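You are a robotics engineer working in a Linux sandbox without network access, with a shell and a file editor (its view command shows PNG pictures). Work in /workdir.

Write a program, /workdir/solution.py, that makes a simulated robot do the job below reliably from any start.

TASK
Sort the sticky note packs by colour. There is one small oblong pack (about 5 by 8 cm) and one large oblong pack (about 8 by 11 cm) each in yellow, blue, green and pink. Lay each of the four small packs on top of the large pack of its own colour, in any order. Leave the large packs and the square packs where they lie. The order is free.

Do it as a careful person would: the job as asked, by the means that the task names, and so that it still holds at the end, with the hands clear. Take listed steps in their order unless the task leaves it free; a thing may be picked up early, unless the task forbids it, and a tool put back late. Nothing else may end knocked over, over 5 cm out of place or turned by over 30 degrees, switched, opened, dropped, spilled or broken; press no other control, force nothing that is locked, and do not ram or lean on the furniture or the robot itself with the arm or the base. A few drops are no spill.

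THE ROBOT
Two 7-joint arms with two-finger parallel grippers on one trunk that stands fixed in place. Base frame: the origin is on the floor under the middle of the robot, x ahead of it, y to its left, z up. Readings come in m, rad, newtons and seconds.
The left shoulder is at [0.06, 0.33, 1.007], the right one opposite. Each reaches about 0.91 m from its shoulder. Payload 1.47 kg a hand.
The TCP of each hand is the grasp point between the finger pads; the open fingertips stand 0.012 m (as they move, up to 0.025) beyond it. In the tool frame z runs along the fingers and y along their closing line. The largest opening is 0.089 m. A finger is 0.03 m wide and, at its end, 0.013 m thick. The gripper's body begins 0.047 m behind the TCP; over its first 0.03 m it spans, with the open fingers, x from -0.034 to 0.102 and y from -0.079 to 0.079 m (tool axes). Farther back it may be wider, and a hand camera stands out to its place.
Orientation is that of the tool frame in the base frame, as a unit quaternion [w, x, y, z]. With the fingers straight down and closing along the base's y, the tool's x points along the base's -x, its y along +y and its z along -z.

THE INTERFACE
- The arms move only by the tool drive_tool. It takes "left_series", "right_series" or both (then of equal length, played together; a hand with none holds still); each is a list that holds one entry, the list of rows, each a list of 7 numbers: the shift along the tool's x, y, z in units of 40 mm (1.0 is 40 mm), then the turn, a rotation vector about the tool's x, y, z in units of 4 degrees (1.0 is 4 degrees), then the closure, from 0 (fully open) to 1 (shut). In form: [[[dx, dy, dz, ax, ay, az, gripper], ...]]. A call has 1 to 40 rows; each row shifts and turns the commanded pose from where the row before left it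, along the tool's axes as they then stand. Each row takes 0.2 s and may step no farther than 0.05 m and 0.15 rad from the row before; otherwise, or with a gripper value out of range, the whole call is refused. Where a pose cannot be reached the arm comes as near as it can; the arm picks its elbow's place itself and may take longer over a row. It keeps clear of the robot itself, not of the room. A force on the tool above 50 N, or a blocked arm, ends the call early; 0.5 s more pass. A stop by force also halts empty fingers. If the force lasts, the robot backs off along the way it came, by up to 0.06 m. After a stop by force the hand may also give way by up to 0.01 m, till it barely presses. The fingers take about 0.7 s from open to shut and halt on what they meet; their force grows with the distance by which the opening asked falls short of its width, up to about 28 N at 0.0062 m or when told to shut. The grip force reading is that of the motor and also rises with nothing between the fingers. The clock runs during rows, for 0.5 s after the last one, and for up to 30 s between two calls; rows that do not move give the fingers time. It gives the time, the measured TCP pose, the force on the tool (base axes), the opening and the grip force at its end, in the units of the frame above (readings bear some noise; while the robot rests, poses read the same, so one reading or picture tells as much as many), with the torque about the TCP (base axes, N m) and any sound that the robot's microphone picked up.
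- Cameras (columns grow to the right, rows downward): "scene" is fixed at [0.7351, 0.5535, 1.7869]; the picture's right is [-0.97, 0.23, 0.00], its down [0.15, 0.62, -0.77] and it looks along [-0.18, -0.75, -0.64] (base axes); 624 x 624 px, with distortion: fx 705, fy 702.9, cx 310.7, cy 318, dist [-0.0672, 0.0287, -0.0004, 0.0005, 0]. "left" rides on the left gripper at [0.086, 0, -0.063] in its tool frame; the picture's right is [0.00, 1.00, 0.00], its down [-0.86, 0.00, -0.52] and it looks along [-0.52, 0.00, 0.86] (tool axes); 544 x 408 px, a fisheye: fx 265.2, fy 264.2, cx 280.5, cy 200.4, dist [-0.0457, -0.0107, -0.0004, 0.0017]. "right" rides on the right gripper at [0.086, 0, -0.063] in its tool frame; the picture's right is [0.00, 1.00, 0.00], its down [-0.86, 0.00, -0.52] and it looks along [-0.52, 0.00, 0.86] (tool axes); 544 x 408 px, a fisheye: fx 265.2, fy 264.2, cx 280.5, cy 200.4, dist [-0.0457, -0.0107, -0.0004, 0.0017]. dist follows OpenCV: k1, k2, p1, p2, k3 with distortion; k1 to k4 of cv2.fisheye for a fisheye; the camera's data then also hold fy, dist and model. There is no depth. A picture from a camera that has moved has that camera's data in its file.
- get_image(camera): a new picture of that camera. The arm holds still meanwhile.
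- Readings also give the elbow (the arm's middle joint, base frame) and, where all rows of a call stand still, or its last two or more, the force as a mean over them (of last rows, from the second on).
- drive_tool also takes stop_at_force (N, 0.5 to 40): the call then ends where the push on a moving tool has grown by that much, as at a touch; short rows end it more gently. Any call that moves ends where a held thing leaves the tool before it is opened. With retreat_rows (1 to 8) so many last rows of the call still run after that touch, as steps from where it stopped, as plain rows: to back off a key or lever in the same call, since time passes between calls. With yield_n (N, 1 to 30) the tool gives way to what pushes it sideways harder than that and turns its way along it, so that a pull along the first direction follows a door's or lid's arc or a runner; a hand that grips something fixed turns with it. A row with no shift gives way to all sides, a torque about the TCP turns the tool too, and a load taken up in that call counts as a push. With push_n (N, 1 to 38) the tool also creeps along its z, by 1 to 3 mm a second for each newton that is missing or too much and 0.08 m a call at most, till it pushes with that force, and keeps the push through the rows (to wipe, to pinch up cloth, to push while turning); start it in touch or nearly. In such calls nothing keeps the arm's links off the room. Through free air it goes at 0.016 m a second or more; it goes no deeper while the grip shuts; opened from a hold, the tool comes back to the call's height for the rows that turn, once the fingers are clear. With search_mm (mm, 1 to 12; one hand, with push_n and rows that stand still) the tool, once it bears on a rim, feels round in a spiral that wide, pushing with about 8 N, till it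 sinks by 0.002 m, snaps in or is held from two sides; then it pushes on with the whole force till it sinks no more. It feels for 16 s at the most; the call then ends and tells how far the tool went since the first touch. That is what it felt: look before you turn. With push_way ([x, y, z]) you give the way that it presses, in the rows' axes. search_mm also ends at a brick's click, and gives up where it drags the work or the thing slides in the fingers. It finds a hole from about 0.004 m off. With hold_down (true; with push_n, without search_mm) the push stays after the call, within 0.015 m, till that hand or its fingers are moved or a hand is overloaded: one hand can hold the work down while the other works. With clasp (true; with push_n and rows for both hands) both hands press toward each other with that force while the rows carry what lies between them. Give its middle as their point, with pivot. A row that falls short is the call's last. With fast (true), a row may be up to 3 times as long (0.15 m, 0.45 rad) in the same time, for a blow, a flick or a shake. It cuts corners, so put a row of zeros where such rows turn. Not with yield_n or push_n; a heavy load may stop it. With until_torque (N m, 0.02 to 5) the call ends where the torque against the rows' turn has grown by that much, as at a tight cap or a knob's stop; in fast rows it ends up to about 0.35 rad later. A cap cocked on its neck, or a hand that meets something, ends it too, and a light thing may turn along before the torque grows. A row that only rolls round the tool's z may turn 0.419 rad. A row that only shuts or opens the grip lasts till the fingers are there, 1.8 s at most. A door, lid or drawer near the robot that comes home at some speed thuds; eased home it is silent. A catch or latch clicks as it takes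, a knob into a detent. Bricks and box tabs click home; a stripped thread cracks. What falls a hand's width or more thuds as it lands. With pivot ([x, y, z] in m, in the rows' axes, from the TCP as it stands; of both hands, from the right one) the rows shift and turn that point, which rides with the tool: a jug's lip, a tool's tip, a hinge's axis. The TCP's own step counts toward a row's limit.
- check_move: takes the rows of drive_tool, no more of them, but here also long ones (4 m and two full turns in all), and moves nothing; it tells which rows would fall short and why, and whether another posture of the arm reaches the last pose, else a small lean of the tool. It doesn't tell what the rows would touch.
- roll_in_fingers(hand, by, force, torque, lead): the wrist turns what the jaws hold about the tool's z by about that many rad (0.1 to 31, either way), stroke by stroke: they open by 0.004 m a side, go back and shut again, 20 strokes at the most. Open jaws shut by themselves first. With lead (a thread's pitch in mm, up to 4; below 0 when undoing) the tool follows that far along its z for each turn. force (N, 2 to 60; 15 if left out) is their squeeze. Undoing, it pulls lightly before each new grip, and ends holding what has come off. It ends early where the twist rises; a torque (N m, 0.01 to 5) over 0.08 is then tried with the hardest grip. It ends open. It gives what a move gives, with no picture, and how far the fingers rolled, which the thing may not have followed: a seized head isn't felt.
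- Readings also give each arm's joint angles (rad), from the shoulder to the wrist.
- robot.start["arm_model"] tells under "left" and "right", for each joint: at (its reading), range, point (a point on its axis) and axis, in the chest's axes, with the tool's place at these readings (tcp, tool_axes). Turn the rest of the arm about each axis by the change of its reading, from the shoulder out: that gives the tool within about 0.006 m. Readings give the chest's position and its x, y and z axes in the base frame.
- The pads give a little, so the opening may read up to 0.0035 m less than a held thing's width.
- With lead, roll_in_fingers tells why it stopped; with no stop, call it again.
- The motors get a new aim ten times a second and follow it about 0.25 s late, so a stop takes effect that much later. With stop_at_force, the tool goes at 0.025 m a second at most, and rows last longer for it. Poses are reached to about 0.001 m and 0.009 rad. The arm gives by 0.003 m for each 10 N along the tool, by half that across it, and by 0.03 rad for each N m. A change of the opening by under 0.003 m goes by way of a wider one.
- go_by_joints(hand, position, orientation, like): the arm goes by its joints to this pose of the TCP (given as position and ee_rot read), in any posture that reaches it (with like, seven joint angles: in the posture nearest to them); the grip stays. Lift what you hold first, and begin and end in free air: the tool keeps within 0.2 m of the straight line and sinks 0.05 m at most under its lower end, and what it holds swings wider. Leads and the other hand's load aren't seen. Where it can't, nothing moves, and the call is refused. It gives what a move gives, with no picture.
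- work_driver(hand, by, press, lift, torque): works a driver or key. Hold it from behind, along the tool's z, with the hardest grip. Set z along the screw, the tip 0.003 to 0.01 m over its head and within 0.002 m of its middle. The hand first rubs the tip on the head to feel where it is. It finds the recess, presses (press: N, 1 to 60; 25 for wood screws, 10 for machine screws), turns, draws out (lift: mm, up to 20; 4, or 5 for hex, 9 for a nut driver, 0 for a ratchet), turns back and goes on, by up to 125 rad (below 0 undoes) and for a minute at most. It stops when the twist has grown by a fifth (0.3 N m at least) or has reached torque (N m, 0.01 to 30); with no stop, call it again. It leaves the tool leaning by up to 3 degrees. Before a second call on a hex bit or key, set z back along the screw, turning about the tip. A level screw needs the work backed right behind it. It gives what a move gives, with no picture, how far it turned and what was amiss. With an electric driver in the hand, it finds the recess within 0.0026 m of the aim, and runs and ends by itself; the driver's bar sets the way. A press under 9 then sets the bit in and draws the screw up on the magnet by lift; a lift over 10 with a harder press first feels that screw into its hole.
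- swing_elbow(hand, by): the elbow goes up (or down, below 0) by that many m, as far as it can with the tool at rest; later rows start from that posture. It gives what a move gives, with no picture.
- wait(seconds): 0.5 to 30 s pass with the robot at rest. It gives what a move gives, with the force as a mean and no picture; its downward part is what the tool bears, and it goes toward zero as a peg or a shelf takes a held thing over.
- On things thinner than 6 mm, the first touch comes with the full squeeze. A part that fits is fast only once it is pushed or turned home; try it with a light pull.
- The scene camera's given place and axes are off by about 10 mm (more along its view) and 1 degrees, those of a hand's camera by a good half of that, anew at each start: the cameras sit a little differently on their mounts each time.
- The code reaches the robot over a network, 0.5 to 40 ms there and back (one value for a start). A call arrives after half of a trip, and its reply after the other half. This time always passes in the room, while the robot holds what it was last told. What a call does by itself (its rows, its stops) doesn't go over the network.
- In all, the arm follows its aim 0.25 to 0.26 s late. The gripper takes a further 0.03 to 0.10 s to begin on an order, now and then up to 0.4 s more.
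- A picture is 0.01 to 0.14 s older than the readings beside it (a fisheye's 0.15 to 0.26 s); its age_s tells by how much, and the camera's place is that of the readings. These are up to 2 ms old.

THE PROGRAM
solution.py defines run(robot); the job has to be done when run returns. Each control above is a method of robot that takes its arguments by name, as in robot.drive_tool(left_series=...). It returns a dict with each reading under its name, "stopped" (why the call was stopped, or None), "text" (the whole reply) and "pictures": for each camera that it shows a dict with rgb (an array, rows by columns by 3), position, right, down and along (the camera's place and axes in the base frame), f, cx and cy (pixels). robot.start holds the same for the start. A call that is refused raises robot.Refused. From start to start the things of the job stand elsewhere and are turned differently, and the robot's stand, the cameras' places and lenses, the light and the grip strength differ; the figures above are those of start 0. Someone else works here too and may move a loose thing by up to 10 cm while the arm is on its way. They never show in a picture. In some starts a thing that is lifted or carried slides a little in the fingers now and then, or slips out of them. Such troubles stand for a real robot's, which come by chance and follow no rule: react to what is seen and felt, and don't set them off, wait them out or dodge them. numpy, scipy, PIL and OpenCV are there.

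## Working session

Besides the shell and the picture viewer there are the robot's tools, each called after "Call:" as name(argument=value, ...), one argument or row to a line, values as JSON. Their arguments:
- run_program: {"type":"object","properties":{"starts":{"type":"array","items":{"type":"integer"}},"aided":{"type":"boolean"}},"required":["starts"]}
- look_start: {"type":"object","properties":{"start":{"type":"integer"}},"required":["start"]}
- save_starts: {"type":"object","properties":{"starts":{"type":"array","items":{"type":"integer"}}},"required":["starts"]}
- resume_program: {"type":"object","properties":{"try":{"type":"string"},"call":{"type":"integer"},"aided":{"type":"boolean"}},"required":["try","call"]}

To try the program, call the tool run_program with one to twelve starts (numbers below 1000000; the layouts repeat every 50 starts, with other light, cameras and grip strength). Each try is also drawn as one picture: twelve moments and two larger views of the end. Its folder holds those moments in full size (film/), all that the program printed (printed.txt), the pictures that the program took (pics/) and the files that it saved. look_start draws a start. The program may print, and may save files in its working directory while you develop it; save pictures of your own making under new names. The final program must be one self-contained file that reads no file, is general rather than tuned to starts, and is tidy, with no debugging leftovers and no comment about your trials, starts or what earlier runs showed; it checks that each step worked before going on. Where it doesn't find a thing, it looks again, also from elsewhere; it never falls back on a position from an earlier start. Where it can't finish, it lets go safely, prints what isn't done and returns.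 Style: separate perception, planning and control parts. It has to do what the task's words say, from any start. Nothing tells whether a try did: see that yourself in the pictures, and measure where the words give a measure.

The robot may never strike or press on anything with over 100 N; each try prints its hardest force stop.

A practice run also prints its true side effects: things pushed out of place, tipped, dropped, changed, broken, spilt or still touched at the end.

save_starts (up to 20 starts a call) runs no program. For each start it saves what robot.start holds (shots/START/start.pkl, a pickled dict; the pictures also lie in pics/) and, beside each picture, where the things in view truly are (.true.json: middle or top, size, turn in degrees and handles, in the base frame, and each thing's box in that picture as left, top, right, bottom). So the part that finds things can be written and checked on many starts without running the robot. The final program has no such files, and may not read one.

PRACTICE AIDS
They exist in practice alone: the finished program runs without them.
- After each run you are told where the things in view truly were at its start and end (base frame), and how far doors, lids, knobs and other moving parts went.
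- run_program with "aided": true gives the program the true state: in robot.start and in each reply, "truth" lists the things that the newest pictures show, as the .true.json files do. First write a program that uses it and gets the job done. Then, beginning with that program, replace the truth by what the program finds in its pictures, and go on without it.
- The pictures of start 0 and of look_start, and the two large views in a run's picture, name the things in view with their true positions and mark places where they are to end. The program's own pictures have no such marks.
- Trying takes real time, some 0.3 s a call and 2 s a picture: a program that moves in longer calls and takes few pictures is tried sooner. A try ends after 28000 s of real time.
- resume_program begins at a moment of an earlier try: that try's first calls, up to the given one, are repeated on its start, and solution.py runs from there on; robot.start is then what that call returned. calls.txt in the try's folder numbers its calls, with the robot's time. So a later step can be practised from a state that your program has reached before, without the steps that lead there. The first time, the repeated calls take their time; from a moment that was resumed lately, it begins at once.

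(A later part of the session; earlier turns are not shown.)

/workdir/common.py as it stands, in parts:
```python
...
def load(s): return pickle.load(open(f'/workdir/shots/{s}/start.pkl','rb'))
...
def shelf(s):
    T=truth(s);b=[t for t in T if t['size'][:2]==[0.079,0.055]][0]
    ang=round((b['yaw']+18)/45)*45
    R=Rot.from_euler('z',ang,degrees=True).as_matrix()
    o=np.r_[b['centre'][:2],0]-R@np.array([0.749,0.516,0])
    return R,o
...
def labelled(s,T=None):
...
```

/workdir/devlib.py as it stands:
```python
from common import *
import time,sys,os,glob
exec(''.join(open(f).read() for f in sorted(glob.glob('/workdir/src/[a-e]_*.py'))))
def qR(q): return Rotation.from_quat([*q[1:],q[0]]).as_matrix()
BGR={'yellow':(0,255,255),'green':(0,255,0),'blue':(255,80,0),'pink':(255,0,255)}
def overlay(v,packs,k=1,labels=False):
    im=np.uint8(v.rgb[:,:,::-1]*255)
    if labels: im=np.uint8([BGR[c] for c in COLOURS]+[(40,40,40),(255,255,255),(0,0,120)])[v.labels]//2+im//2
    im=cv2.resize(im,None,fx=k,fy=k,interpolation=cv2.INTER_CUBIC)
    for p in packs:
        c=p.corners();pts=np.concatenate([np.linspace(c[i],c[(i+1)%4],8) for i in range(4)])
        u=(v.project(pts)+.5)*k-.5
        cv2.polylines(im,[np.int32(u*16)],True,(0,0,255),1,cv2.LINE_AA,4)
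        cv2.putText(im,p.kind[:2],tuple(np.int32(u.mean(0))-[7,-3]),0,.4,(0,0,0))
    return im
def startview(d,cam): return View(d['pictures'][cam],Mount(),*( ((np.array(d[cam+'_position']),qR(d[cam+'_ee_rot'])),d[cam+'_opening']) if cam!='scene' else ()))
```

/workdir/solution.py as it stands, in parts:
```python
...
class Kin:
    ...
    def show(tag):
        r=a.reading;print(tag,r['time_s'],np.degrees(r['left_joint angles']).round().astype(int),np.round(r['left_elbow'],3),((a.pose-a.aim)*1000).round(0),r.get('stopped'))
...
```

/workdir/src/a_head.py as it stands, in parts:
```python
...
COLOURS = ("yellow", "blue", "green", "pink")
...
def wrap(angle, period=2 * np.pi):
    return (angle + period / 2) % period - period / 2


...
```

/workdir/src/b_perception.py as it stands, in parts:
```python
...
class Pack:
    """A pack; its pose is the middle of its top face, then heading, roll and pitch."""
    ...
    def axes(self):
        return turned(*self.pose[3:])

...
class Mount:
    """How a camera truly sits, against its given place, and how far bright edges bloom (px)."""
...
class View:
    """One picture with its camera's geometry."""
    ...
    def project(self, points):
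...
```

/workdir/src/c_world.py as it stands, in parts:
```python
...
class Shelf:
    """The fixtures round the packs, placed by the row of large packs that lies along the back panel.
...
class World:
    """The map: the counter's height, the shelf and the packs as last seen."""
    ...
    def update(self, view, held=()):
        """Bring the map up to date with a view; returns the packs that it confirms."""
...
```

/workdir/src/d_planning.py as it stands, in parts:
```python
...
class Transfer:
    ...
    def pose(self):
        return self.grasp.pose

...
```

```bash
cd /workdir && cat > tr.sh <<'EOF'
#!/bin/sh
# tr.sh run from to : condensed trace between robot times
grep -v -e "> next_step" -e "> travel" -e "> descend" -e "< look_at" -e "< look_in_hand" -e "> bring_to" -e "changed by as much" -e "> carry" -e "> look_in" -e "> release" -e "> pick" -e "< bring_to" -e "> park" runs/$1/trace.txt | awk -v a=${2:-0} -v b=${3:-9999} '$1>=a && $1<=b' | cut -c1-${W:-190}
EOF
chmod +x tr.sh; ./tr.sh 008_start17 97 345; python3 - <<'EOF'
import pickle,numpy as np
L=pickle.load(open('/workdir/runs/008_start9/log.pkl','rb'))
c=[e for e in L if e[0]=='call']
for e in c:
    if e[1]=='drive_tool' and 'short' in e[3]['text']: print(e[3]['time_s'],e[3]['stopped'],e[3]['text'].split('chest axes')[1][60:]); print([l for l in e[3]['text'].split('\n') if 'short' in l])
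EOF
```

```text
  97.2 c54   update view#13 n=13 sqg:4/0/0 sqp:4/-0/0 smy:1/-0/-0 smp:3/-0/1
  97.2 c54   < next_step Transfer(right L45 p[ 0.  0. -9.] op0.078 c1.5 [0.675 0.027 0.9209|-50 0 -45] spot=None)
 101.8 c57    < descend -0.0010
 111.5 c62     ! drive_tool stopped: stopped in row 28 (right hand): the held thing left the tool; the commanded pose is now th
 111.5 c62    < carry RAISED the pack slipped out of the fingers
 111.5 c62   > look_at([ 0.437 -0.66 ], height=0.2000, aside=0.0000)
 114.1 c66   update view#14 n=12 lag:4/-0/0 sqg:3/-0/0 lap:3/-0/0 sqb:137/-0/13 lab:6/-0/-0
 114.1 c66   > recover(view#14, pink, [ 0.437 -0.66 ])
 114.1 c66   < recover True
 114.1 c66   < next_step Slide(right [0.416 -0.695 0.9300|-136 0 -40]->[0.440 -0.689 0.9300|-136 0 -40])
 120.1 c70   update view#15 n=13 smp:41/-10/10 lap:2/-0/0
 120.1 c70   < next_step Slide(right [0.417 -0.694 0.9300|-136 0 -40]->[0.438 -0.680 0.9300|-136 0 -40])
 120.1 c70   > slide(right, Slide(right [0.417 -0.694 0.9300|-136 0 -40]->[0.438 -0.680 0.9300|-136 0 -40]), small-pink[0.417 -0.694 0.9300|132 0 0])
 125.1 c73    < descend -0.0000
 128.1 c75   < next_step Transfer(right L35 p[-16.   0.  -9.] op0.078 c1.7 [0.427 -0.668 0.9210|-48 -0 -35] spot=None)
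 132.1 c79   update view#16 n=13 lap:3/-0/0 sqb:137/-0/13 lab:6/-0/-0 lag:4/-0/0 smp:2/2/-1
 132.1 c79   < next_step Transfer(right L40 p[ 0.  0. -9.] op0.078 c0.0 [0.457 -0.644 0.9328|-55 -3 -42] spot=None)
 135.0 c83   update view#17 n=13 smp:2/1/-1 lap:3/-0/0 sqb:0/-0/0 lag:4/-0/0 lab:7/-0/-0
 135.0 c83   < next_step Transfer(right L40 p[ 0.  0. -9.] op0.078 c0.1 [0.457 -0.644 0.9324|-55 -7 -46] spot=None)
 145.0 c93     update view#18 n=12 lap:3/0/0 lag:4/-0/-0 lab:9/-0/-0 smp:2/-1/-1
 145.0 c93   > lay_down(right, pink, [0.495 -0.754 0.9400|-59 0 0])
 151.3 c98   > check_stack(pink)
 151.3 c98    > look_at([ 0.495 -0.754], 0.2000, aside=0.0900)
 153.5 c102   update view#19 n=13 smp:4/2/0 lap:4/-0/-0 lag:2/-0/0 lab:6/-0/-0 sqb:1/-0/0 lay:3/-0/1
 153.5 c102  < check_stack True
 153.5 c102 < sort True cpu35
 153.5 c102 > sort(green)
 153.5 c102  < next_step Slide(right [0.938 -0.285 0.9299|-17 0 -55]->[0.937 -0.260 0.9299|23 0 -55]) cpu9
 167.9 c106  update view#20 n=13 smb:5/-1/-1 smg:4/-0/0
 167.9 c106  < next_step Slide(right [0.936 -0.286 0.9300|-17 0 -55]->[0.935 -0.261 0.9300|23 0 -55]) cpu9
 167.9 c106  > slide(right, Slide(right [0.936 -0.286 0.9300|-17 0 -55]->[0.935 -0.261 0.9300|23 0 -55]), small-green[0.936 -0.286 0.9300|117 -0 0])
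 181.3 c109   < descend 0.0001
 186.1 c111  < next_step Transfer(right L50 p[-16.   0.  -9.] op0.078 c2.2 [0.920 -0.254 0.9210|-23 0 -50] spot=None)
 189.2 c115  update view#21 n=13 smb:2/0/0 smg:3/-0/1
 189.2 c115  < next_step Slide(right [0.937 -0.269 0.9300|4 0 -55]->[0.920 -0.251 0.9300|24 0 -55]) cpu3
 195.1 c119  update view#22 n=14 smg:3/-0/0 sqy:2/-0/0
 195.1 c119  < next_step Slide(right [0.937 -0.270 0.9300|4 0 -55]->[0.920 -0.252 0.9300|24 0 -55]) cpu3
 195.1 c119  > slide(right, Slide(right [0.937 -0.270 0.9300|4 0 -55]->[0.920 -0.252 0.9300|24 0 -55]), small-green[0.937 -0.270 0.9300|137 -0 0])
 202.3 c122   < descend 0.0000
 205.6 c124  < next_step Transfer(right L50 p[ 0.  0. -9.] op0.078 c1.6 [0.920 -0.252 0.9210|-23 0 -50] spot=None)
 208.6 c128  update view#23 n=14 smb:3/0/0 smg:3/-0/0 sqy:3/-0/0
 208.6 c128  < next_step Transfer(right L55 p[ 0.  0. -9.] op0.078 c2.1 [0.922 -0.253 0.9210|-29 0 -55] spot=None)
 213.3 c131   < descend -0.0008
 221.8 c138    update view#24 n=13 smp:4/2/0 lab:6/-0/-0 lag:2/-0/0 lap:4/-0/-0 sqb:1/-0/0 lay:3/-0/1 smg:2/2/0
 221.8 c138  > lay_down(right, green, [0.585 -0.669 0.9400|-48 0 0])
 228.8 c143  > check_stack(green)
 228.8 c143   > look_at([ 0.585 -0.669], 0.2000, aside=0.0900)
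 231.3 c147   update view#25 n=14 smp:4/2/0 smg:4/2/1 smb:4/-0/1 lag:1/-0/0 lap:4/-0/-0 lab:5/-0/-0 lay:2/-0/1
 231.3 c147  < check_stack True
 231.3 c147 < sort True cpu28
 231.3 c147 > sort(blue)
 231.3 c147  < next_step Slide(right [0.863 -0.410 0.9375|-36 0 -50]->[0.746 -0.353 0.9375|-56 0 -50])
 236.2 c151  update view#26 n=14 smb:1/1/-0 lab:1/-0/-1
 236.2 c151  < next_step Slide(right [0.860 -0.412 0.9392|-36 0 -55]->[0.936 -0.307 0.9392|4 0 -55])
 236.2 c151  > slide(right, Slide(right [0.860 -0.412 0.9392|-36 0 -55]->[0.936 -0.307 0.9392|4 0 -55]), small-blue[0.860 -0.412 0.9392|117 1 -6])
 242.0 c154   < descend -0.0015
 250.0 c156  < next_step Transfer(right L55 p[-16.   0.  -9.] op0.078 c1.9 [0.921 -0.301 0.9319|-23 -1 -49] spot=None)
 252.5 c160  update view#27 n=13 []
 252.5 c160  > look_at([ 0.936 -0.307], height=0.2000, aside=0.0000)
 255.6 c164  update view#28 n=13 smb:2/-6/-2
 255.6 c164  < next_step Transfer(right L50 p[-16.   0.  -9.] op0.078 c2.2 [0.924 -0.302 0.9210|-25 0 -50] spot=None)
 259.1 c168  update view#29 n=13 smb:2/-6/-1
 259.1 c168  < next_step Transfer(right L50 p[-16.   0.  -9.] op0.078 c2.2 [0.924 -0.302 0.9209|-24 -0 -50] spot=None)
 264.1 c171   < descend -0.0010
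 271.4 c178    update view#30 n=13 smg:4/2/1 smp:9/-0/1 lag:1/-0/0 lab:4/-0/-1 lay:1/-0/1 sqp:7/-0/-0 smb:1/-1/-0
 271.4 c178  > lay_down(right, blue, [0.683 -0.575 0.9399|-41 0 0])
 278.2 c183  > check_stack(blue)
 278.2 c183   > look_at([ 0.683 -0.575], 0.2000, aside=0.0900)
 280.6 c187   update view#31 n=15 smg:6/-0/1 smb:1/0/1 lay:1/-0/1 lab:3/-0/-0 sqy:6/-0/-0
 280.6 c187  < check_stack True
 280.6 c187 < sort True cpu6
 280.6 c187 > sort(yellow)
 280.6 c187  < next_step Transfer(right L35 p[ 0.  0. -9.] op0.078 c0.2 [0.631 -0.113 0.9210|50 -0 -35] spot=None)
 284.9 c191  update view#32 n=15 sqg:6/-0/0 smy:2/-0/-0 sqy:8/-0/0
 284.9 c191  < next_step Transfer(right L35 p[ 0.  0. -9.] op0.078 c0.2 [0.633 -0.112 0.9210|50 -0 -35] spot=None)
 289.6 c194   < descend -0.0010
 294.6 c198  < pick RAISED the fingers did not close on the pack
 294.6 c198  < next_step Transfer(right L40 p[ 0.  0. -9.] op0.078 c0.2 [0.633 -0.112 0.9210|50 -0 -40] spot=None)
 296.8 c202  update view#33 n=15 sqg:6/-0/0 sqy:7/-0/0 smy:3/-0/0
 296.8 c202  < next_step Transfer(right L35 p[ 0.  0. -9.] op0.078 c0.2 [0.621 -0.022 0.9210|54 0 -35] spot=None)
 300.3 c206  update view#34 n=15 sqg:7/-0/0 sqp:4/-0/0 smy:2/-0/1
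 300.3 c206  < next_step Transfer(right L35 p[ 0.  0. -9.] op0.078 c0.2 [0.622 -0.023 0.9210|55 -0 -35] spot=None)
 305.8 c209   < descend -0.0014
 311.4 c214    ! drive_tool stopped: stopped in row 8 (right hand): the held thing left the tool; the commanded pose is now the
 311.4 c214   < carry RAISED the pack slipped out of the fingers
 311.4 c214  > look_at([ 0.691 -0.13 ], height=0.2000, aside=0.0000)
 313.6 c218  update view#35 n=15 sqg:5/-0/0 sqp:4/-0/0 sqy:6/-0/-0 smy:3/-0/0
 313.6 c218  < next_step Transfer(right L35 p[ 0.  0. -9.] op0.078 c0.2 [0.638 -0.050 0.9209|44 -0 -35] spot=None)
 316.5 c222  update view#36 n=15 sqg:6/-0/0 smy:3/-0/0
 316.5 c222  < next_step Transfer(right L35 p[ 0.  0. -9.] op0.078 c0.2 [0.639 -0.052 0.9210|44 -0 -35] spot=None)
 321.2 c225   < descend -0.0011
 329.9 c232    update view#37 n=14 smb:1/0/1 lay:2/0/1 sqy:7/-0/-0 lab:3/-0/-0 sqb:5/-0/0 smy:2/-0/0
 329.9 c232  > lay_down(right, yellow, [0.752 -0.473 0.9400|-38 0 0])
 337.1 c237  > check_stack(yellow)
 337.1 c237   > look_at([ 0.752 -0.473], 0.2000, aside=0.0900)
 340.2 c241   update view#38 n=15 smb:1/4/1 smy:4/1/1 sqy:5/-0/-0 lab:3/-0/-0
 340.2 c241  < check_stack True
 340.2 c241 < sort True cpu4
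 340.2 c241 > check_stack(yellow)
 340.2 c241  > look_at([ 0.752 -0.473], 0.2000, aside=0.0900)
 342.5 c245  update view#39 n=15 smb:3/5/1 smy:4/1/1 sqy:5/-0/0 lab:3/-0/-0
 342.5 c245 < check_stack True
 342.5 c245 > check_stack(blue)
 342.5 c245  > look_at([ 0.681 -0.577], 0.2000, aside=0.0900)
```

```bash
cd /workdir && cat >> devlib.py <<'EOF'
class Log:
    def __init__(s,run):
        s.L=pickle.load(open(f'/workdir/runs/{run}/log.pkl','rb'));s.views={e[1]:e[2] for e in s.L if e[0]=='view'};s.ups={e[1]:e[2] for e in s.L if e[0]=='update'}
    def view(s,n):
        d=s.views[n];m=s.ups[n]['mount'] if n in s.ups else d['mount'];return View(d['picture'],Mount(**m),d['tool'],d['opening'])
    def world(s,n):
        b=s.ups[n]['before'];w=World();w.height=b['height'];w.packs=[Pack(**{k:(v.copy() if k=='pose' else v) for k,v in p.items() if k in Pack.__dataclass_fields__}) for p in b['packs']]
        w.shelf=Shelf.__new__(Shelf);w.shelf.__dict__.update(b['shelf']);return w
    def held(s,n): return [Pack(**{k:v for k,v in p.items() if k in Pack.__dataclass_fields__}) for p in s.ups[n]['held']]
    def after(s,n): return [Pack(**{k:v for k,v in p.items() if k in Pack.__dataclass_fields__}) for p in s.ups[n]['after']]
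    def truth(s,n): return [t for t in (s.views[n]['truth'] or []) if 'sticky' in t['name']]
def front(v,packs): return [p for p in packs if (p.pose[:3]-v.place)@v.axes[:,2]>0.02]
def tile(ims,cols):
    while len(ims)%cols: ims.append(np.zeros_like(ims[0]))
    return np.vstack([np.hstack(ims[i:i+cols]) for i in range(0,len(ims),cols)])
EOF
cat > show.py <<'EOF'
from devlib import *
ims=[]
for a in sys.argv[1:]:
    run,ns=a.split(':');lg=Log(run)
    for n in map(int,ns.split(',')):
        v=lg.view(n);im=overlay(v,front(v,lg.after(n)) if n in lg.ups else []);cv2.putText(im,f'{run} #{n}',(5,15),0,.5,(255,255,255));ims.append(cv2.resize(im,(544,408)))
cv2.imwrite('view/show.png',tile(ims,min(3,len(ims)) if len(ims)!=4 else 2))
EOF
python3 show.py 008_start17:14,15,16,17,26,27 && ./tr.sh 008_start1 60 300 | grep -v -e "< next_step" -e "> look_at"
```

```text
  61.4 c38     ! drive_tool stopped: stopped in row 26 (left hand): the held thing left the tool; the commanded pose is now the
  61.4 c38    < carry RAISED the pack slipped out of the fingers
  63.6 c42   update view#10 n=14 smb:1/0/0 sqb:2/0/1 lag:2/0/0 lab:5/0/1 lay:3/0/0 lap:4/0/1 sqg:4/0/0 smp:1/0/0 sqp:6/0/0
  67.4 c46   update view#11 n=14 smb:2/1/0 sqb:2/0/1 smp:3/0/0 sqg:4/0/0 lab:3/0/1 sqy:5/0/0 lay:1/0/0 lag:2/0/0
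  80.3 c56     update view#12 n=13 lab:8/0/1 lag:4/0/0 lap:3/0/1 smp:3/-0/1
  80.3 c56   > lay_down(left, pink, [0.732 0.016 0.9403|-13 0 0])
  87.8 c61   > check_stack(pink)
  91.0 c65    update view#13 n=14 smp:4/1/1 lap:4/0/1 lag:2/0/0 lab:6/0/1 sqp:5/0/0
  91.0 c65   < check_stack True
  91.0 c65  < sort True cpu5
  91.0 c65  > sort(green)
  96.1 c69   update view#14 n=14 smb:3/-1/1 lay:4/0/0 sqy:1/0/0
  99.7 c73   update view#15 n=15 smb:3/-0/0 sqy:2/0/0 lay:4/0/0 sqy:4/0/1 smg:3/0/1
 103.7 c77   update view#16 n=15 smb:2/-0/0 smg:2/0/1 sqy:2/0/0 lay:3/0/0
 108.9 c80    < descend -0.0013
 117.1 c87     update view#17 n=14 smp:4/1/1 sqb:2/0/1 lag:2/0/0 sqp:6/0/1 lay:4/0/0 lab:6/0/1 lap:5/0/0 smg:3/5/0
 117.1 c87   > lay_down(left, green, [0.736 0.139 0.9403|-3 0 0])
 123.2 c92   > check_stack(green)
 125.6 c96    update view#18 n=15 smp:4/1/1 smg:3/1/2 smb:2/1/1 lag:0/0/0 lab:4/0/1 sqp:6/0/1 lap:5/0/0 lay:3/0/0
 125.6 c96   < check_stack True
 125.6 c96  < sort True cpu4
 125.6 c96  > sort(blue)
 130.4 c100  update view#19 n=15 smb:1/2/1 lab:1/0/1 lay:2/0/0 sqb:6/0/1
 142.4 c110    update view#20 n=14 smp:8/0/1 smg:3/1/2 lay:2/0/0 lab:4/0/1 lag:0/0/0 smb:0/-1/0
 142.4 c110  > lay_down(left, blue, [0.738 0.276 0.9402|5 0 0])
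 149.3 c115  > check_stack(blue)
 151.9 c119   update view#21 n=15 smg:3/1/2 smb:1/2/1 sqy:2/0/0 lay:0/0/0 lag:0/0/0 lab:2/0/-0
 151.9 c119  < check_stack True
 151.9 c119 < sort True
 151.9 c119 > sort(yellow)
 155.8 c123  update view#22 n=15 sqg:2/0/0 sqp:5/0/1 sqy:6/0/0
 158.4 c127  update view#23 n=15 sqg:2/0/0 sqy:6/0/0 sqp:5/0/1 smy:3/0/1
 161.1 c131  update view#24 n=15 smy:4/0/1 sqg:2/0/0 sqp:5/0/1 sqy:6/0/0
 165.8 c134   < descend -0.0013
 170.2 c139    ! drive_tool stopped: stopped in row 4 (left hand): the held thing left the tool; the commanded pose is now the 
 170.2 c139   < carry RAISED the pack slipped out of the fingers
 172.7 c143  update view#25 n=15 sqg:2/0/1 sqy:6/0/0 sqp:5/0/0 smy:4/0/1
 175.5 c147  update view#26 n=15 smy:4/0/1 sqg:2/0/0 sqy:6/0/0 sqp:5/0/0
 180.3 c150   < descend -0.0012
 188.2 c157    update view#27 n=14 smb:2/0/1 smg:3/1/2 lay:0/0/0 sqy:4/0/0 sqb:4/0/0 lab:2/0/-0 smy:4/-0/0
 188.2 c157  > lay_down(left, yellow, [0.737 0.393 0.9403|6 0 0])
 195.7 c162  > check_stack(yellow)
 198.1 c166   update view#28 n=15 smy:2/3/0 smb:1/4/0 sqy:3/0/0 lay:2/0/0 lab:2/0/-0
 198.1 c166  < check_stack True
 198.1 c166 < sort True cpu4
 198.1 c166 > check_stack(yellow)
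 200.4 c170  update view#29 n=15 smb:2/4/0 smy:3/5/-1 sqy:3/0/0 lab:2/0/-0 lay:2/0/1
 200.4 c170 < check_stack False
 200.4 c170 > check_stack(blue)
 203.1 c174  update view#30 n=15 smb:1/4/0 smg:4/6/2 sqy:3/0/0 lay:0/0/0 lab:2/0/0 lag:0/0/0
 203.1 c174 < check_stack True
 203.1 c174 > check_stack(green)
 206.1 c178  update view#31 n=15 smp:5/1/1 sqp:6/0/1 lap:5/0/0 lab:4/0/-0 lag:1/0/0
 210.4 c182  update view#32 n=15 smb:3/5/3 smp:4/1/1 lap:4/0/1
 214.1 c186  update view#33 n=15 smy:5/5/2 smp:4/1/1 lap:4/0/1 lag:2/0/0
 214.1 c186 < check_stack False cpu3
 214.1 c186 > check_stack(pink)
 217.6 c190  update view#34 n=14 smp:3/1/1 sqp:5/0/0 lag:2/0/0 lap:4/0/0
 217.6 c190 < check_stack True
 217.6 c190 > sort(green)
 220.3 c194  update view#35 n=14 smy:6/5/2 smp:4/1/1 sqp:6/0/0 lag:2/0/0 lap:5/0/0
 220.3 c194  > recover(view#35, green, [0.736 0.144])
 220.3 c194  < recover True
 220.3 c194  > check_stack(green)
 224.0 c198   update view#36 n=15 smp:4/1/1 smg:4/1/1 lag:1/0/0 sqp:6/0/0 lap:5/0/0 lab:5/0/-0
 224.0 c198  < check_stack True
 224.0 c198 < sort True cpu2
 224.0 c198 > sort(yellow)
 227.7 c202  update view#37 n=15 smy:4/4/1 lay:1/0/0 lag:1/0/0
 237.6 c209  < pick RAISED the fingers did not close on the pack
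 239.6 c213  update view#38 n=15 smg:4/1/1 lay:1/0/0
 242.5 c217  update view#39 n=14 smb:1/4/-0 smg:7/-1/2 sqy:3/0/0 lay:0/0/0 lag:1/0/0 lab:2/0/0
 242.5 c217  > recover(view#39, yellow, [0.738 0.392])
 242.5 c217  < recover True
 246.0 c221  update view#40 n=15 smy:3/-0/1 smg:6/0/1 lay:1/0/1
 251.1 c224   < descend -0.0004
 256.5 c231    update view#41 n=14 smg:6/1/2 sqy:3/0/0 lay:1/0/0 sqb:5/0/1 lab:2/0/-0 smy:4/-1/0
 256.5 c231  > lay_down(left, yellow, [0.738 0.391 0.9403|6 0 0])
 263.5 c236  > check_stack(yellow)
 266.5 c240   update view#42 n=15 smb:1/4/-0 smy:3/2/1 lay:2/0/1 sqy:3/0/0 lab:2/0/-0
 266.5 c240  < check_stack True
 266.5 c240 < sort True cpu5
 266.5 c240 > check_stack(yellow)
 269.6 c244  update view#43 n=15 smb:1/4/-0 smy:3/2/1 sqy:3/0/0 lab:2/0/-0 lay:2/0/1
 269.6 c244 < check_stack True
 269.6 c244 > check_stack(blue)
 272.4 c248  update view#44 n=15 smy:3/0/1 smg:4/6/2 sqy:3/0/0 lab:3/0/0 lay:1/0/0 lag:1/0/0
 275.6 c252  update view#45 n=15 smp:5/0/1 smy:4/-1/-1 lay:1/0/0 sqp:6/0/0 lap:5/0/0 lab:5/0/0 lag:1/0/1
 279.4 c256  update view#46 n=15 smp:5/0/1 smy:4/1/1 sqy:3/0/0 lay:1/0/0 sqp:6/0/0 lag:1/0/1 lab:4/0/-0
 279.4 c256 < check_stack False cpu3
 279.4 c256 > check_stack(green)
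 283.1 c260  update view#47 n=14 smy:4/1/0 smp:5/0/1 lap:5/0/0 lay:2/0/1 sqp:7/0/0 lag:1/0/1 lab:5/0/-0
 287.1 c264  update view#48 n=14 smp:3/0/1 lap:3/0/1 lab:5/0/-0
 290.7 c268  update view#49 n=14 smy:4/-1/-1 smp:3/0/1 lay:2/0/1 lag:2/0/0 lap:3/0/1 lab:5/0/-0
 290.7 c268 < check_stack False cpu2
 290.7 c268 > check_stack(pink)
 294.2 c272  update view#50 n=13 smp:4/1/1 lag:2/0/0 sqp:5/0/0 lap:4/0/0
 294.2 c272 < check_stack True
 294.2 c272 > sort(green)
 296.7 c276  update view#51 n=13 smp:4/1/1 smy:4/-1/-1 sqp:5/0/0 lag:2/0/1 lay:2/0/1 lap:5/0/0 lab:5/0/-0
 296.7 c276  > recover(view#51, green, [0.736 0.144])
 296.7 c276  < recover True
 296.7 c276  > check_stack(green)
```

View /workdir/view/show.png

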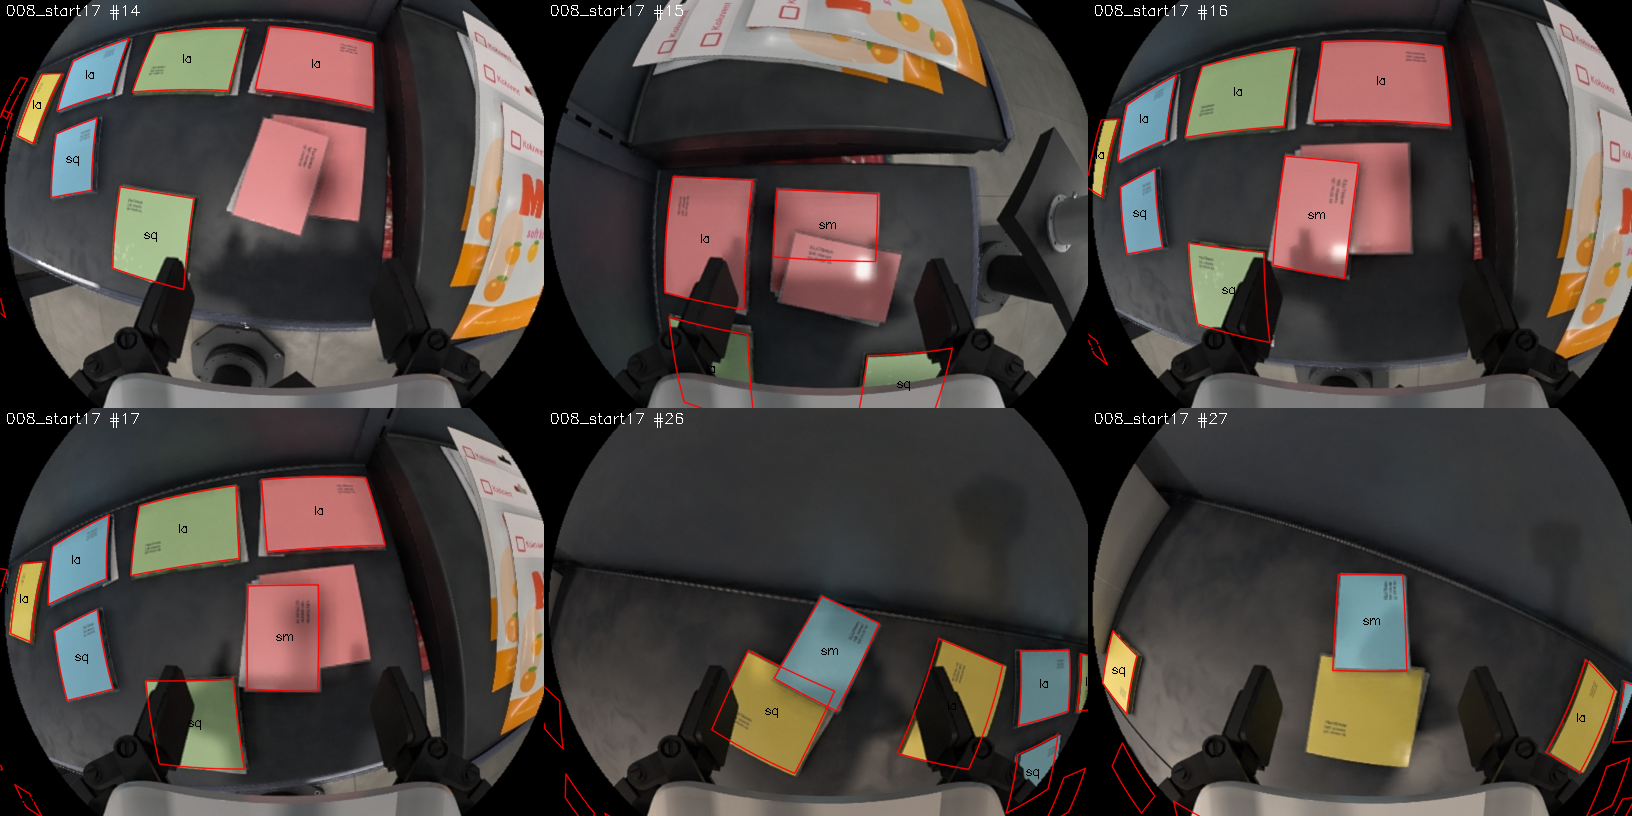

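```bash
cd /workdir && cat > showz.py <<'EOF'
from devlib import *
# showz run:n:colour ... zoomed raw crops round the large pack
ims=[]
for a in sys.argv[1:]:
    run,ns=a.split(':');lg=Log(run)
    for x in ns.split(','):
        n=int(x[:-1]);c=[c for c in COLOURS if c[0]==x[-1]][0]
        v=lg.view(n);P=[p for p in lg.after(n) if p.colour==c and p.kind!='square'];la=[p for p in P if p.kind=='large'][0]
        u=v.project(la.pose[:3]).astype(int);k=2
        for packs in ([],P):
            im=overlay(v,packs,k);im=cv2.copyMakeBorder(im,400,400,400,400,0);im=im[u[1]*k+400-160:u[1]*k+400+160,u[0]*k+400-200:u[0]*k+400+200].copy();cv2.putText(im,f'{run} #{n}',(5,15),0,.5,(255,255,255));ims.append(im)
cv2.imwrite('view/show.png',tile(ims,4))
EOF
python3 showz.py 008_start1:29y,30b,31g,32g,33g,44b,45b,46b
```

```text
(no output)
```

View /workdir/view/show.png

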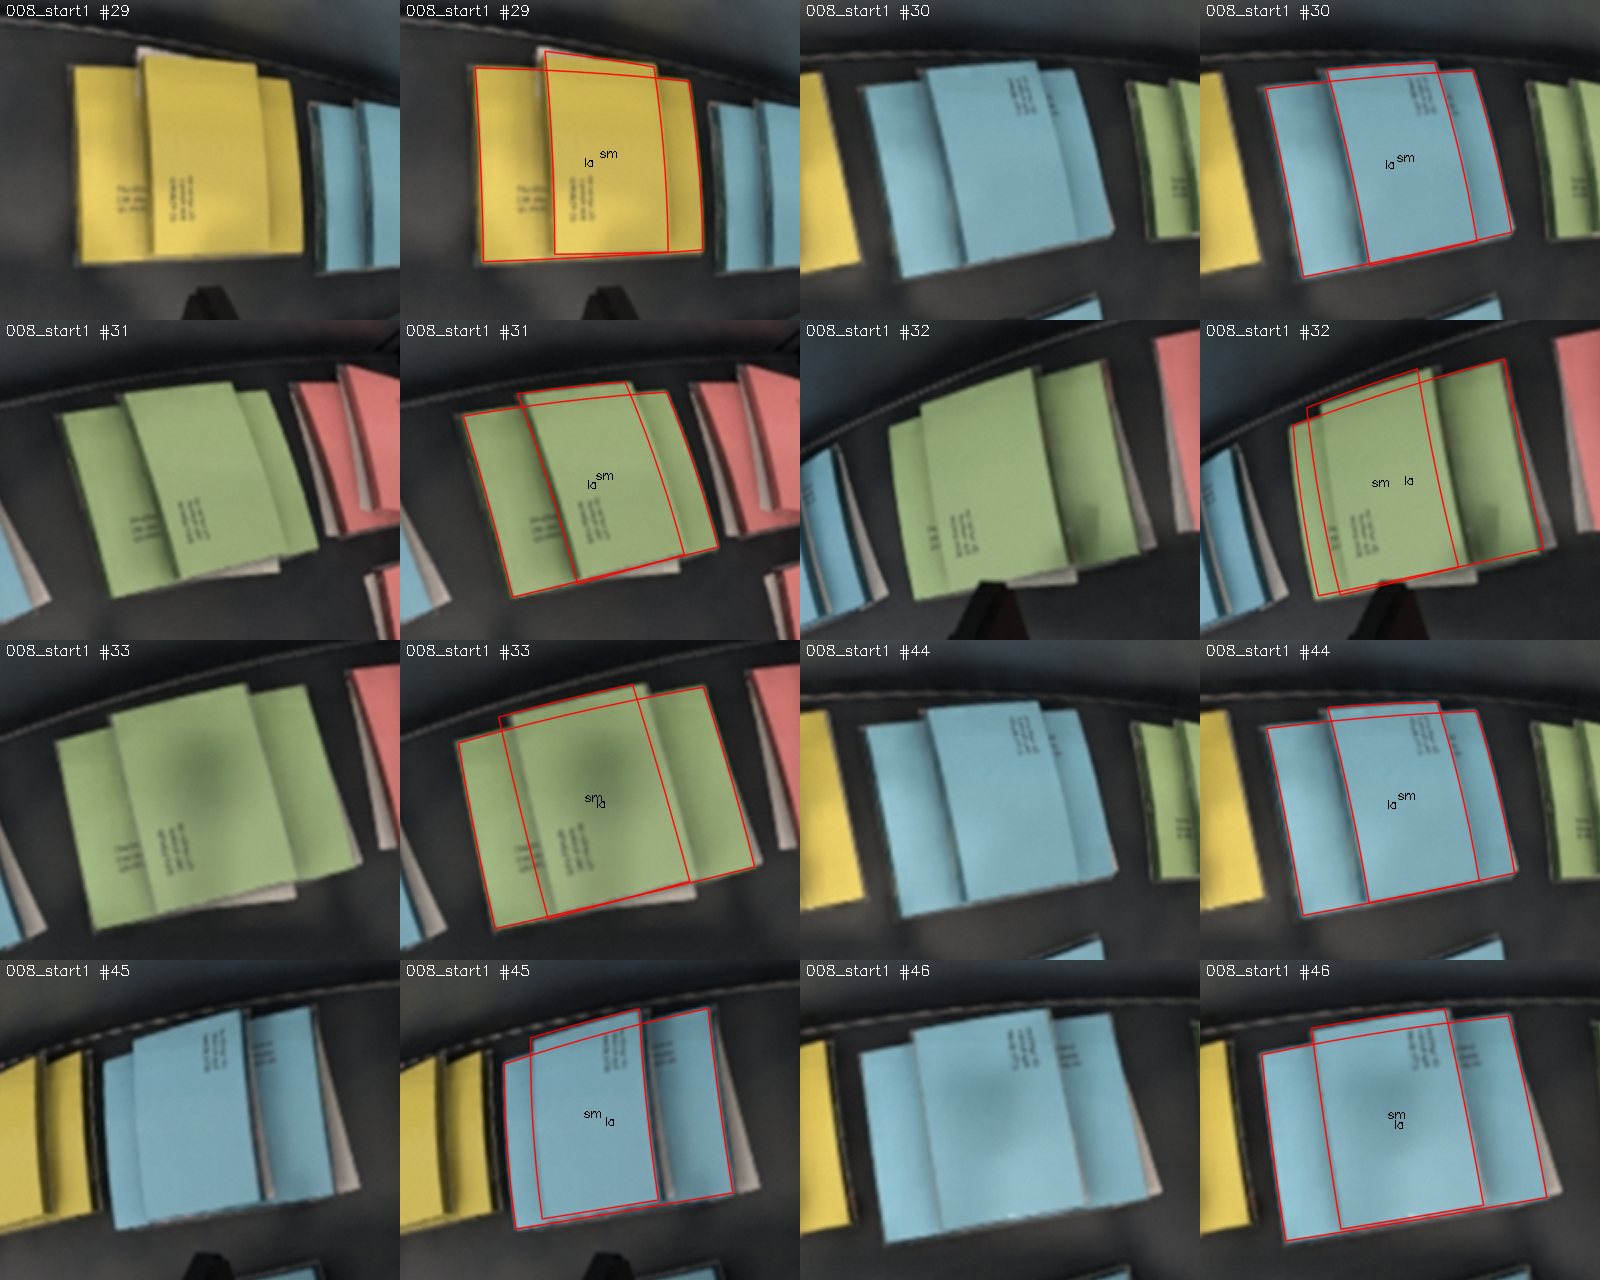

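```bash
cd /workdir && cat > t_moves.py <<'EOF'
from devlib import *
for run in sys.argv[1:]:
    lg=Log(run);s=int(run.split('start')[1])%50;last={};print(run)
    for n in sorted(lg.views):
        for t in lg.truth(n):
            k=(t['name'].split()[0],*t['size'][:2])
            c=np.array(t['centre'])
            L=last.setdefault(k,[])
            if not L or min(np.linalg.norm(c-x) for x in L)>.012:
                if L and (k[0]!='square' or min(np.linalg.norm(c-x) for x in L)<.11) and (c[2]<.934 or k[0]!='small'): print('  view',n,k,c,t['yaw'],t['tilt'],'d=%.3f'%min(np.linalg.norm(c-x) for x in L))
                L.append(c)
EOF
python3 t_moves.py 008_start1 008_start17 008_start25 008_start26 008_start9 008_start14; python3 show.py 008_start17:6,7,8 008_start1:22,23 008_start25:9; ./tr.sh 008_start25 70 130 | grep -v "> look_at"; ./tr.sh 008_start26 110 170| grep -v "> look_at"
```

```text
008_start1
  view 3 ('small', 0.084, 0.054) [0.707 0.662 0.925] -19.0 0 d=0.281
  view 10 ('small', 0.079, 0.059) [0.622 0.405 0.925] 170.0 0 d=0.447
008_start17
  view 3 ('small', 0.084, 0.054) [ 0.936 -0.282  0.925] -63.0 0 d=0.349
  view 16 ('square', 0.084, 0.079) [ 0.448 -0.669  0.925] -136.0 0 d=0.025
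  view 21 ('small', 0.084, 0.054) [ 0.935 -0.267  0.925] -43.0 0 d=0.015
  view 23 ('small', 0.084, 0.054) [ 0.92  -0.251  0.925] -29.0 0 d=0.022
  view 27 ('small', 0.079, 0.055) [ 0.937 -0.309  0.931] -23.0 8 d=0.129
  view 27 ('square', 0.084, 0.079) [ 0.874 -0.279  0.925] -121.0 0 d=0.075
  view 33 ('small', 0.084, 0.054) [ 0.62  -0.024  0.925] -126.0 0 d=0.090
  view 35 ('small', 0.084, 0.054) [ 0.636 -0.052  0.925] -136.0 0 d=0.032
008_start25
  view 3 ('small', 0.084, 0.054) [ 0.663 -0.711  0.925] -180.0 0 d=0.260
  view 17 ('small', 0.084, 0.054) [ 0.682 -0.702  0.925] -180.0 0 d=0.021
008_start26
  view 3 ('small', 0.084, 0.054) [ 0.893 -0.363  0.925] 58.0 0 d=0.442
  view 15 ('small', 0.084, 0.054) [ 0.902 -0.345  0.925] 41.0 0 d=0.020
  view 18 ('small', 0.084, 0.054) [ 0.893 -0.324  0.925] 41.0 0 d=0.023
  view 20 ('small', 0.084, 0.054) [ 0.906 -0.307  0.925] 41.0 0 d=0.021
  view 31 ('small', 0.084, 0.054) [ 0.668 -0.254  0.925] 7.0 0 d=0.198
008_start9
  view 3 ('small', 0.084, 0.054) [0.693 0.617 0.925] -4.0 0 d=0.297
  view 24 ('small', 0.084, 0.054) [0.599 0.481 0.925] -26.0 0 d=0.048
  view 27 ('small', 0.084, 0.054) [0.581 0.48  0.925] -26.0 0 d=0.018
008_start14
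  view 3 ('small', 0.084, 0.054) [0.893 0.417 0.925] -4.0 0 d=0.251
  view 11 ('small', 0.079, 0.059) [0.712 0.142 0.925] 20.0 0 d=0.052
  76.0 c45     update view#12 n=13 lap:4/-2/0 sqp:5/-2/0 lag:1/-2/0 smp:4/-2/1
  76.0 c45   > lay_down(right, pink, [0.015 -0.732 0.9383|-134 0 0])
  82.8 c50   > check_stack(pink)
  85.6 c54    update view#13 n=14 smp:4/-2/1 lay:1/-2/1 lag:1/-2/-0 lab:4/-2/-0 lap:4/-2/0
  85.6 c54   < check_stack True
  85.6 c54  < sort True cpu2
  85.6 c54  > sort(green)
  85.6 c54   < next_step Slide(right [0.659 -0.710 0.9314|-32 0 -40]->[0.681 -0.697 0.9314|-32 0 -40])
  92.2 c58   update view#14 n=15 sqy:1/-2/0
  95.4 c62   update view#15 n=15 sqg:2/-2/0 sqy:2/-2/0 smg:4/-2/1
  95.4 c62   < next_step Slide(right [0.659 -0.711 0.9284|-32 0 -40]->[0.681 -0.699 0.9284|-32 0 -40])
  98.8 c66   update view#16 n=15 smg:4/-2/1 sqy:1/-2/0
  98.8 c66   < next_step Slide(right [0.659 -0.711 0.9284|-32 0 -40]->[0.680 -0.699 0.9284|-32 0 -40])
  98.8 c66   > slide(right, Slide(right [0.659 -0.711 0.9284|-32 0 -40]->[0.680 -0.699 0.9284|-32 0 -40]), small-green[0.659 -0.711 0.9284|1 -0 -0])
 104.3 c69    < descend 0.0017
 107.1 c71   < next_step Transfer(right L40 p[ 0.  0. -9.] op0.078 c0.8 [0.680 -0.699 0.9194|1 -0 -40] spot=None)
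 109.9 c75   update view#17 n=15 smg:4/-2/1 sqy:1/-2/0 sqg:2/-2/0 smy:3/-2/0
 109.9 c75   < next_step Transfer(right L40 p[ 0.  0. -9.] op0.078 c1.0 [0.678 -0.702 0.9194|1 -0 -40] spot=None)
 114.4 c78    < descend 0.0004
 123.7 c85     update view#18 n=14 smp:4/-2/1 sqp:5/-2/0 sqb:2/-2/0 lay:1/-2/0 lag:2/-2/0 lab:4/-2/-0 lap:4/-2/0 smg:3/-0/1
 123.7 c85   > lay_down(right, green, [0.141 -0.712 0.9384|-110 0 0])
 111.2 c72    < descend 0.0005
 116.0 c74   < next_step Transfer(right L50 p[-16.   0.  -9.] op0.078 c1.8 [0.892 -0.346 0.9206|18 -0 -50] spot=None)
 119.2 c78   update view#15 n=15 sqy:5/-0/0
 121.9 c82   update view#16 n=15 sqy:6/-0/0 smg:3/-0/-0
 121.9 c82   < next_step Slide(right [0.903 -0.343 0.9296|-11 0 -50]->[0.893 -0.320 0.9296|-11 0 -50])
 125.8 c86   update view#17 n=15 smg:3/-0/0 sqy:5/-0/0
 125.8 c86   < next_step Slide(right [0.902 -0.342 0.9296|-11 0 -50]->[0.892 -0.320 0.9296|-11 0 -50])
 125.8 c86   > slide(right, Slide(right [0.902 -0.342 0.9296|-11 0 -50]->[0.892 -0.320 0.9296|-11 0 -50]), small-green[0.902 -0.342 0.9296|41 -0 -0])
 131.2 c89    < descend 0.0006
 134.2 c91   < next_step Transfer(right L55 p[-16.   0.  -9.] op0.078 c2.1 [0.880 -0.330 0.9206|41 -0 -55] spot=None)
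 137.3 c95   update view#18 n=15 smg:2/-0/-0 sqg:2/-0/0 sqy:4/-0/0
 137.3 c95   < next_step Slide(right [0.895 -0.322 0.9296|1 0 -45]->[0.901 -0.298 0.9296|1 0 -45])
 141.6 c99   update view#19 n=15 smg:3/-0/0 sqy:5/-0/0
 141.6 c99   < next_step Slide(right [0.894 -0.322 0.9296|1 0 -50]->[0.909 -0.301 0.9296|1 0 -50])
 141.6 c99   > slide(right, Slide(right [0.894 -0.322 0.9296|1 0 -50]->[0.909 -0.301 0.9296|1 0 -50]), small-green[0.894 -0.322 0.9296|41 -0 -0])
 146.7 c102   < descend 0.0005
 149.8 c104  < next_step Transfer(right L55 p[ 0.  0. -9.] op0.078 c2.2 [0.909 -0.301 0.9206|41 -0 -55] spot=None)
 152.6 c108  update view#20 n=15 smg:2/-0/0 sqy:4/-0/0 sqg:2/-0/0
 152.6 c108  < next_step Slide(right [0.907 -0.306 0.9296|2 0 -50]->[0.914 -0.281 0.9296|2 0 -50])
 156.7 c112  update view#21 n=15 smg:2/-0/0 sqy:4/-0/0
 156.7 c112  < next_step Transfer(right L55 p[-8.  0. -9.] op0.078 c2.3 [0.901 -0.310 0.9206|41 -0 -55] spot=None)
 159.7 c116  update view#22 n=15 smg:2/-0/0 sqy:4/-0/0 sqg:2/-0/-0
 159.7 c116  < next_step Transfer(right L55 p[-22.   0.  -9.] op0.078 c2.6 [0.891 -0.320 0.9206|41 -0 -55] spot=None)
 164.5 c119   < descend -0.0006
```

View /workdir/view/show.png

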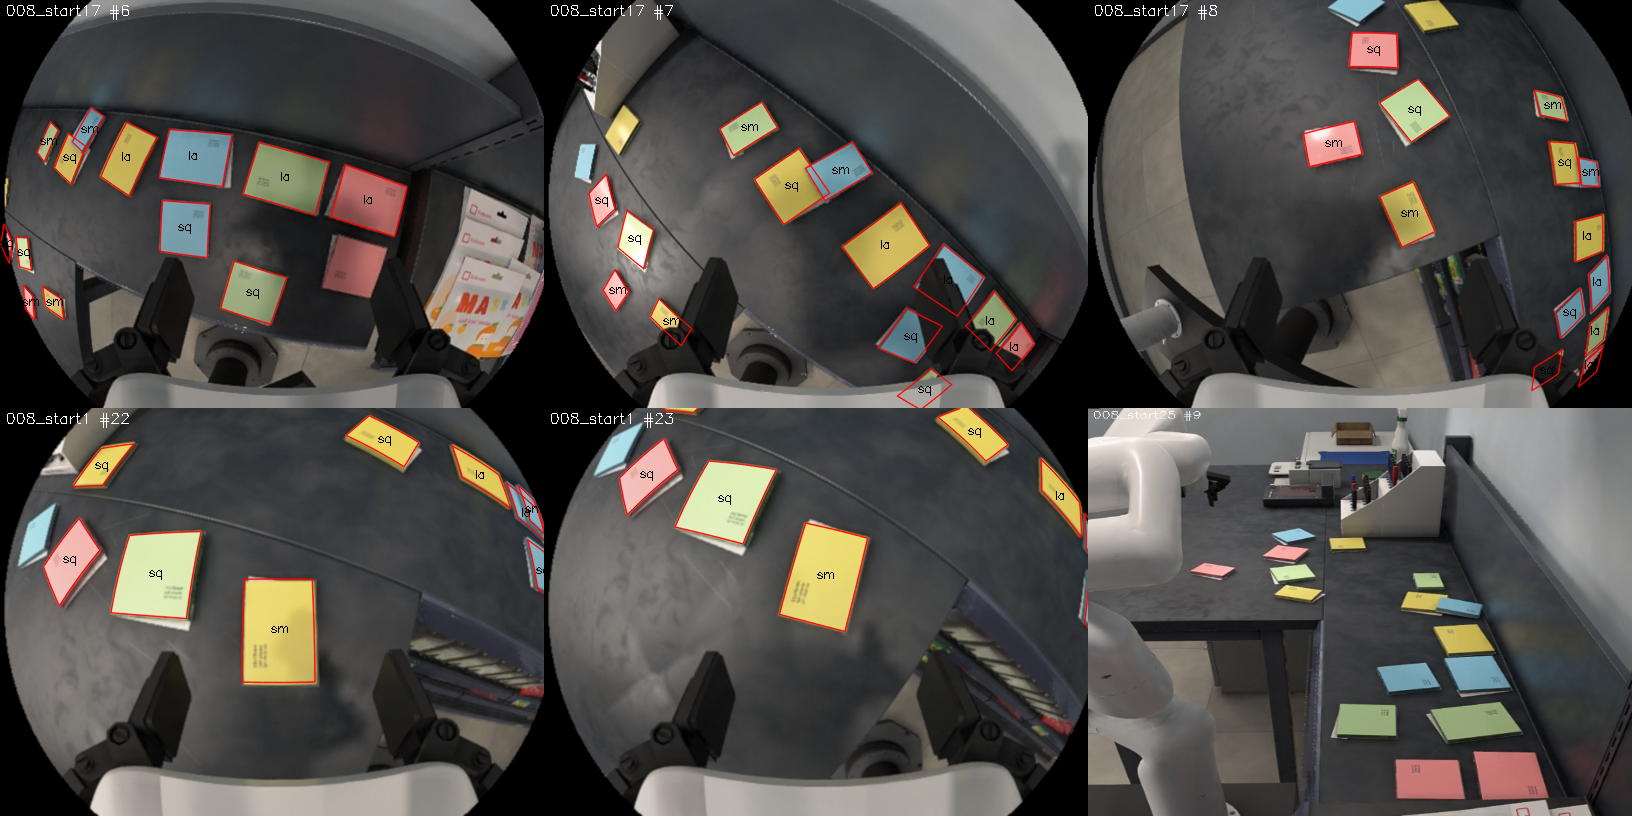

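```bash
cd /workdir && cat > t_stand.py <<'EOF'
from devlib import *
for s in range(30):
    R,o=shelf(s);T=labelled(s);ang=np.degrees(np.arctan2(R[1,0],R[0,0]))
    sh=[R.T@(np.array([.06,y,0])-o) for y in(.33,-.33)]
    g=[t for t in T if t['kind']=='small' and t['colour']=='green']
    odd=[(t['colour'][0],t['shelf'][:2].round(2).tolist(),round(wrap(t['yaw']-ang,180))) for t in T if t['kind']=='large' and abs(wrap(t['yaw']-ang-90,180))>12]
    print(s,round(ang),'L',sh[0][:2].round(2),'R',sh[1][:2].round(2),'green',(g[0]['shelf'][:2].round(3).tolist(),round(wrap(g[0]['yaw']-ang,180))) if g else None,odd)
EOF
python3 t_stand.py
```

```text
0 -45 L [-0.34  0.58] R [0.13 0.11] green ([0.743, 0.617], -4) []
1 0 L [0.06 0.33] R [ 0.06 -0.33] green ([0.707, 0.662], -19) []
2 -45 L [-0.39  0.63] R [0.08 0.16] green ([0.707, 0.677], -5) []
3 0 L [0.06 0.33] R [ 0.06 -0.33] green ([0.743, 0.617], -4) []
4 0 L [0.06 0.33] R [ 0.06 -0.33] green ([0.743, 0.617], -4) [('g', [0.72, 0.14], 2)]
5 0 L [0.16 0.33] R [ 0.16 -0.33] green ([0.743, 0.617], -4) []
6 0 L [0.11 0.33] R [ 0.11 -0.33] green ([0.742, 0.667], -10) []
7 0 L [0.16 0.33] R [ 0.16 -0.33] green ([0.743, 0.617], -4) []
8 0 L [0.11 0.33] R [ 0.11 -0.33] green ([0.743, 0.617], -4) [('y', [0.72, 0.41], -14)]
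9 0 L [0.11 0.33] R [ 0.11 -0.33] green ([0.743, 0.617], -4) []
10 -45 L [-0.34  0.58] R [0.13 0.11] green ([0.722, 0.669], -20) []
11 0 L [0.11 0.33] R [ 0.11 -0.33] green ([0.743, 0.617], -4) [('g', [0.72, 0.15], -9)]
12 0 L [0.16 0.33] R [ 0.16 -0.33] green ([0.743, 0.617], -4) []
13 0 L [0.11 0.33] R [ 0.11 -0.33] green ([0.743, 0.617], -4) []
14 0 L [-0.09  0.53] R [-0.09 -0.13] green ([0.743, 0.617], -4) [('g', [0.71, 0.15], 2)]
15 0 L [0.11 0.33] R [ 0.11 -0.33] green ([0.742, 0.676], -46) []
16 0 L [0.11 0.33] R [ 0.11 -0.33] green ([0.743, 0.617], -4) [('y', [0.72, 0.41], 13)]
17 -45 L [-0.34  0.48] R [0.13 0.01] green ([0.712, 0.662], -18) [('y', [0.72, 0.4], -14)]
18 0 L [0.06 0.33] R [ 0.06 -0.33] green ([0.716, 0.648], -2) []
19 0 L [0.11 0.33] R [ 0.11 -0.33] green ([0.743, 0.617], -4) [('y', [0.72, 0.4], 3)]
20 0 L [0.16 0.33] R [ 0.16 -0.33] green ([0.743, 0.617], -4) []
21 0 L [0.16 0.33] R [ 0.16 -0.33] green ([0.731, 0.662], -37) []
22 0 L [0.16 0.33] R [ 0.16 -0.33] green ([0.743, 0.617], -4) [('g', [0.72, 0.14], -18)]
23 0 L [0.06 0.33] R [ 0.06 -0.33] green ([0.743, 0.617], -4) []
24 0 L [0.16 0.33] R [ 0.16 -0.33] green ([0.743, 0.617], -4) []
25 -90 L [-0.33  0.06] R [0.33 0.06] green ([0.711, 0.663], 90) [('g', [0.71, 0.14], 10)]
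26 -45 L [-0.34  0.58] R [0.13 0.11] green ([0.738, 0.674], -77) []
27 0 L [0.11 0.33] R [ 0.11 -0.33] green ([0.741, 0.673], 65) []
28 0 L [0.11 0.33] R [ 0.11 -0.33] green ([0.737, 0.671], -50) []
29 -45 L [-0.39  0.63] R [0.08 0.16] green ([0.743, 0.617], -4) []
```

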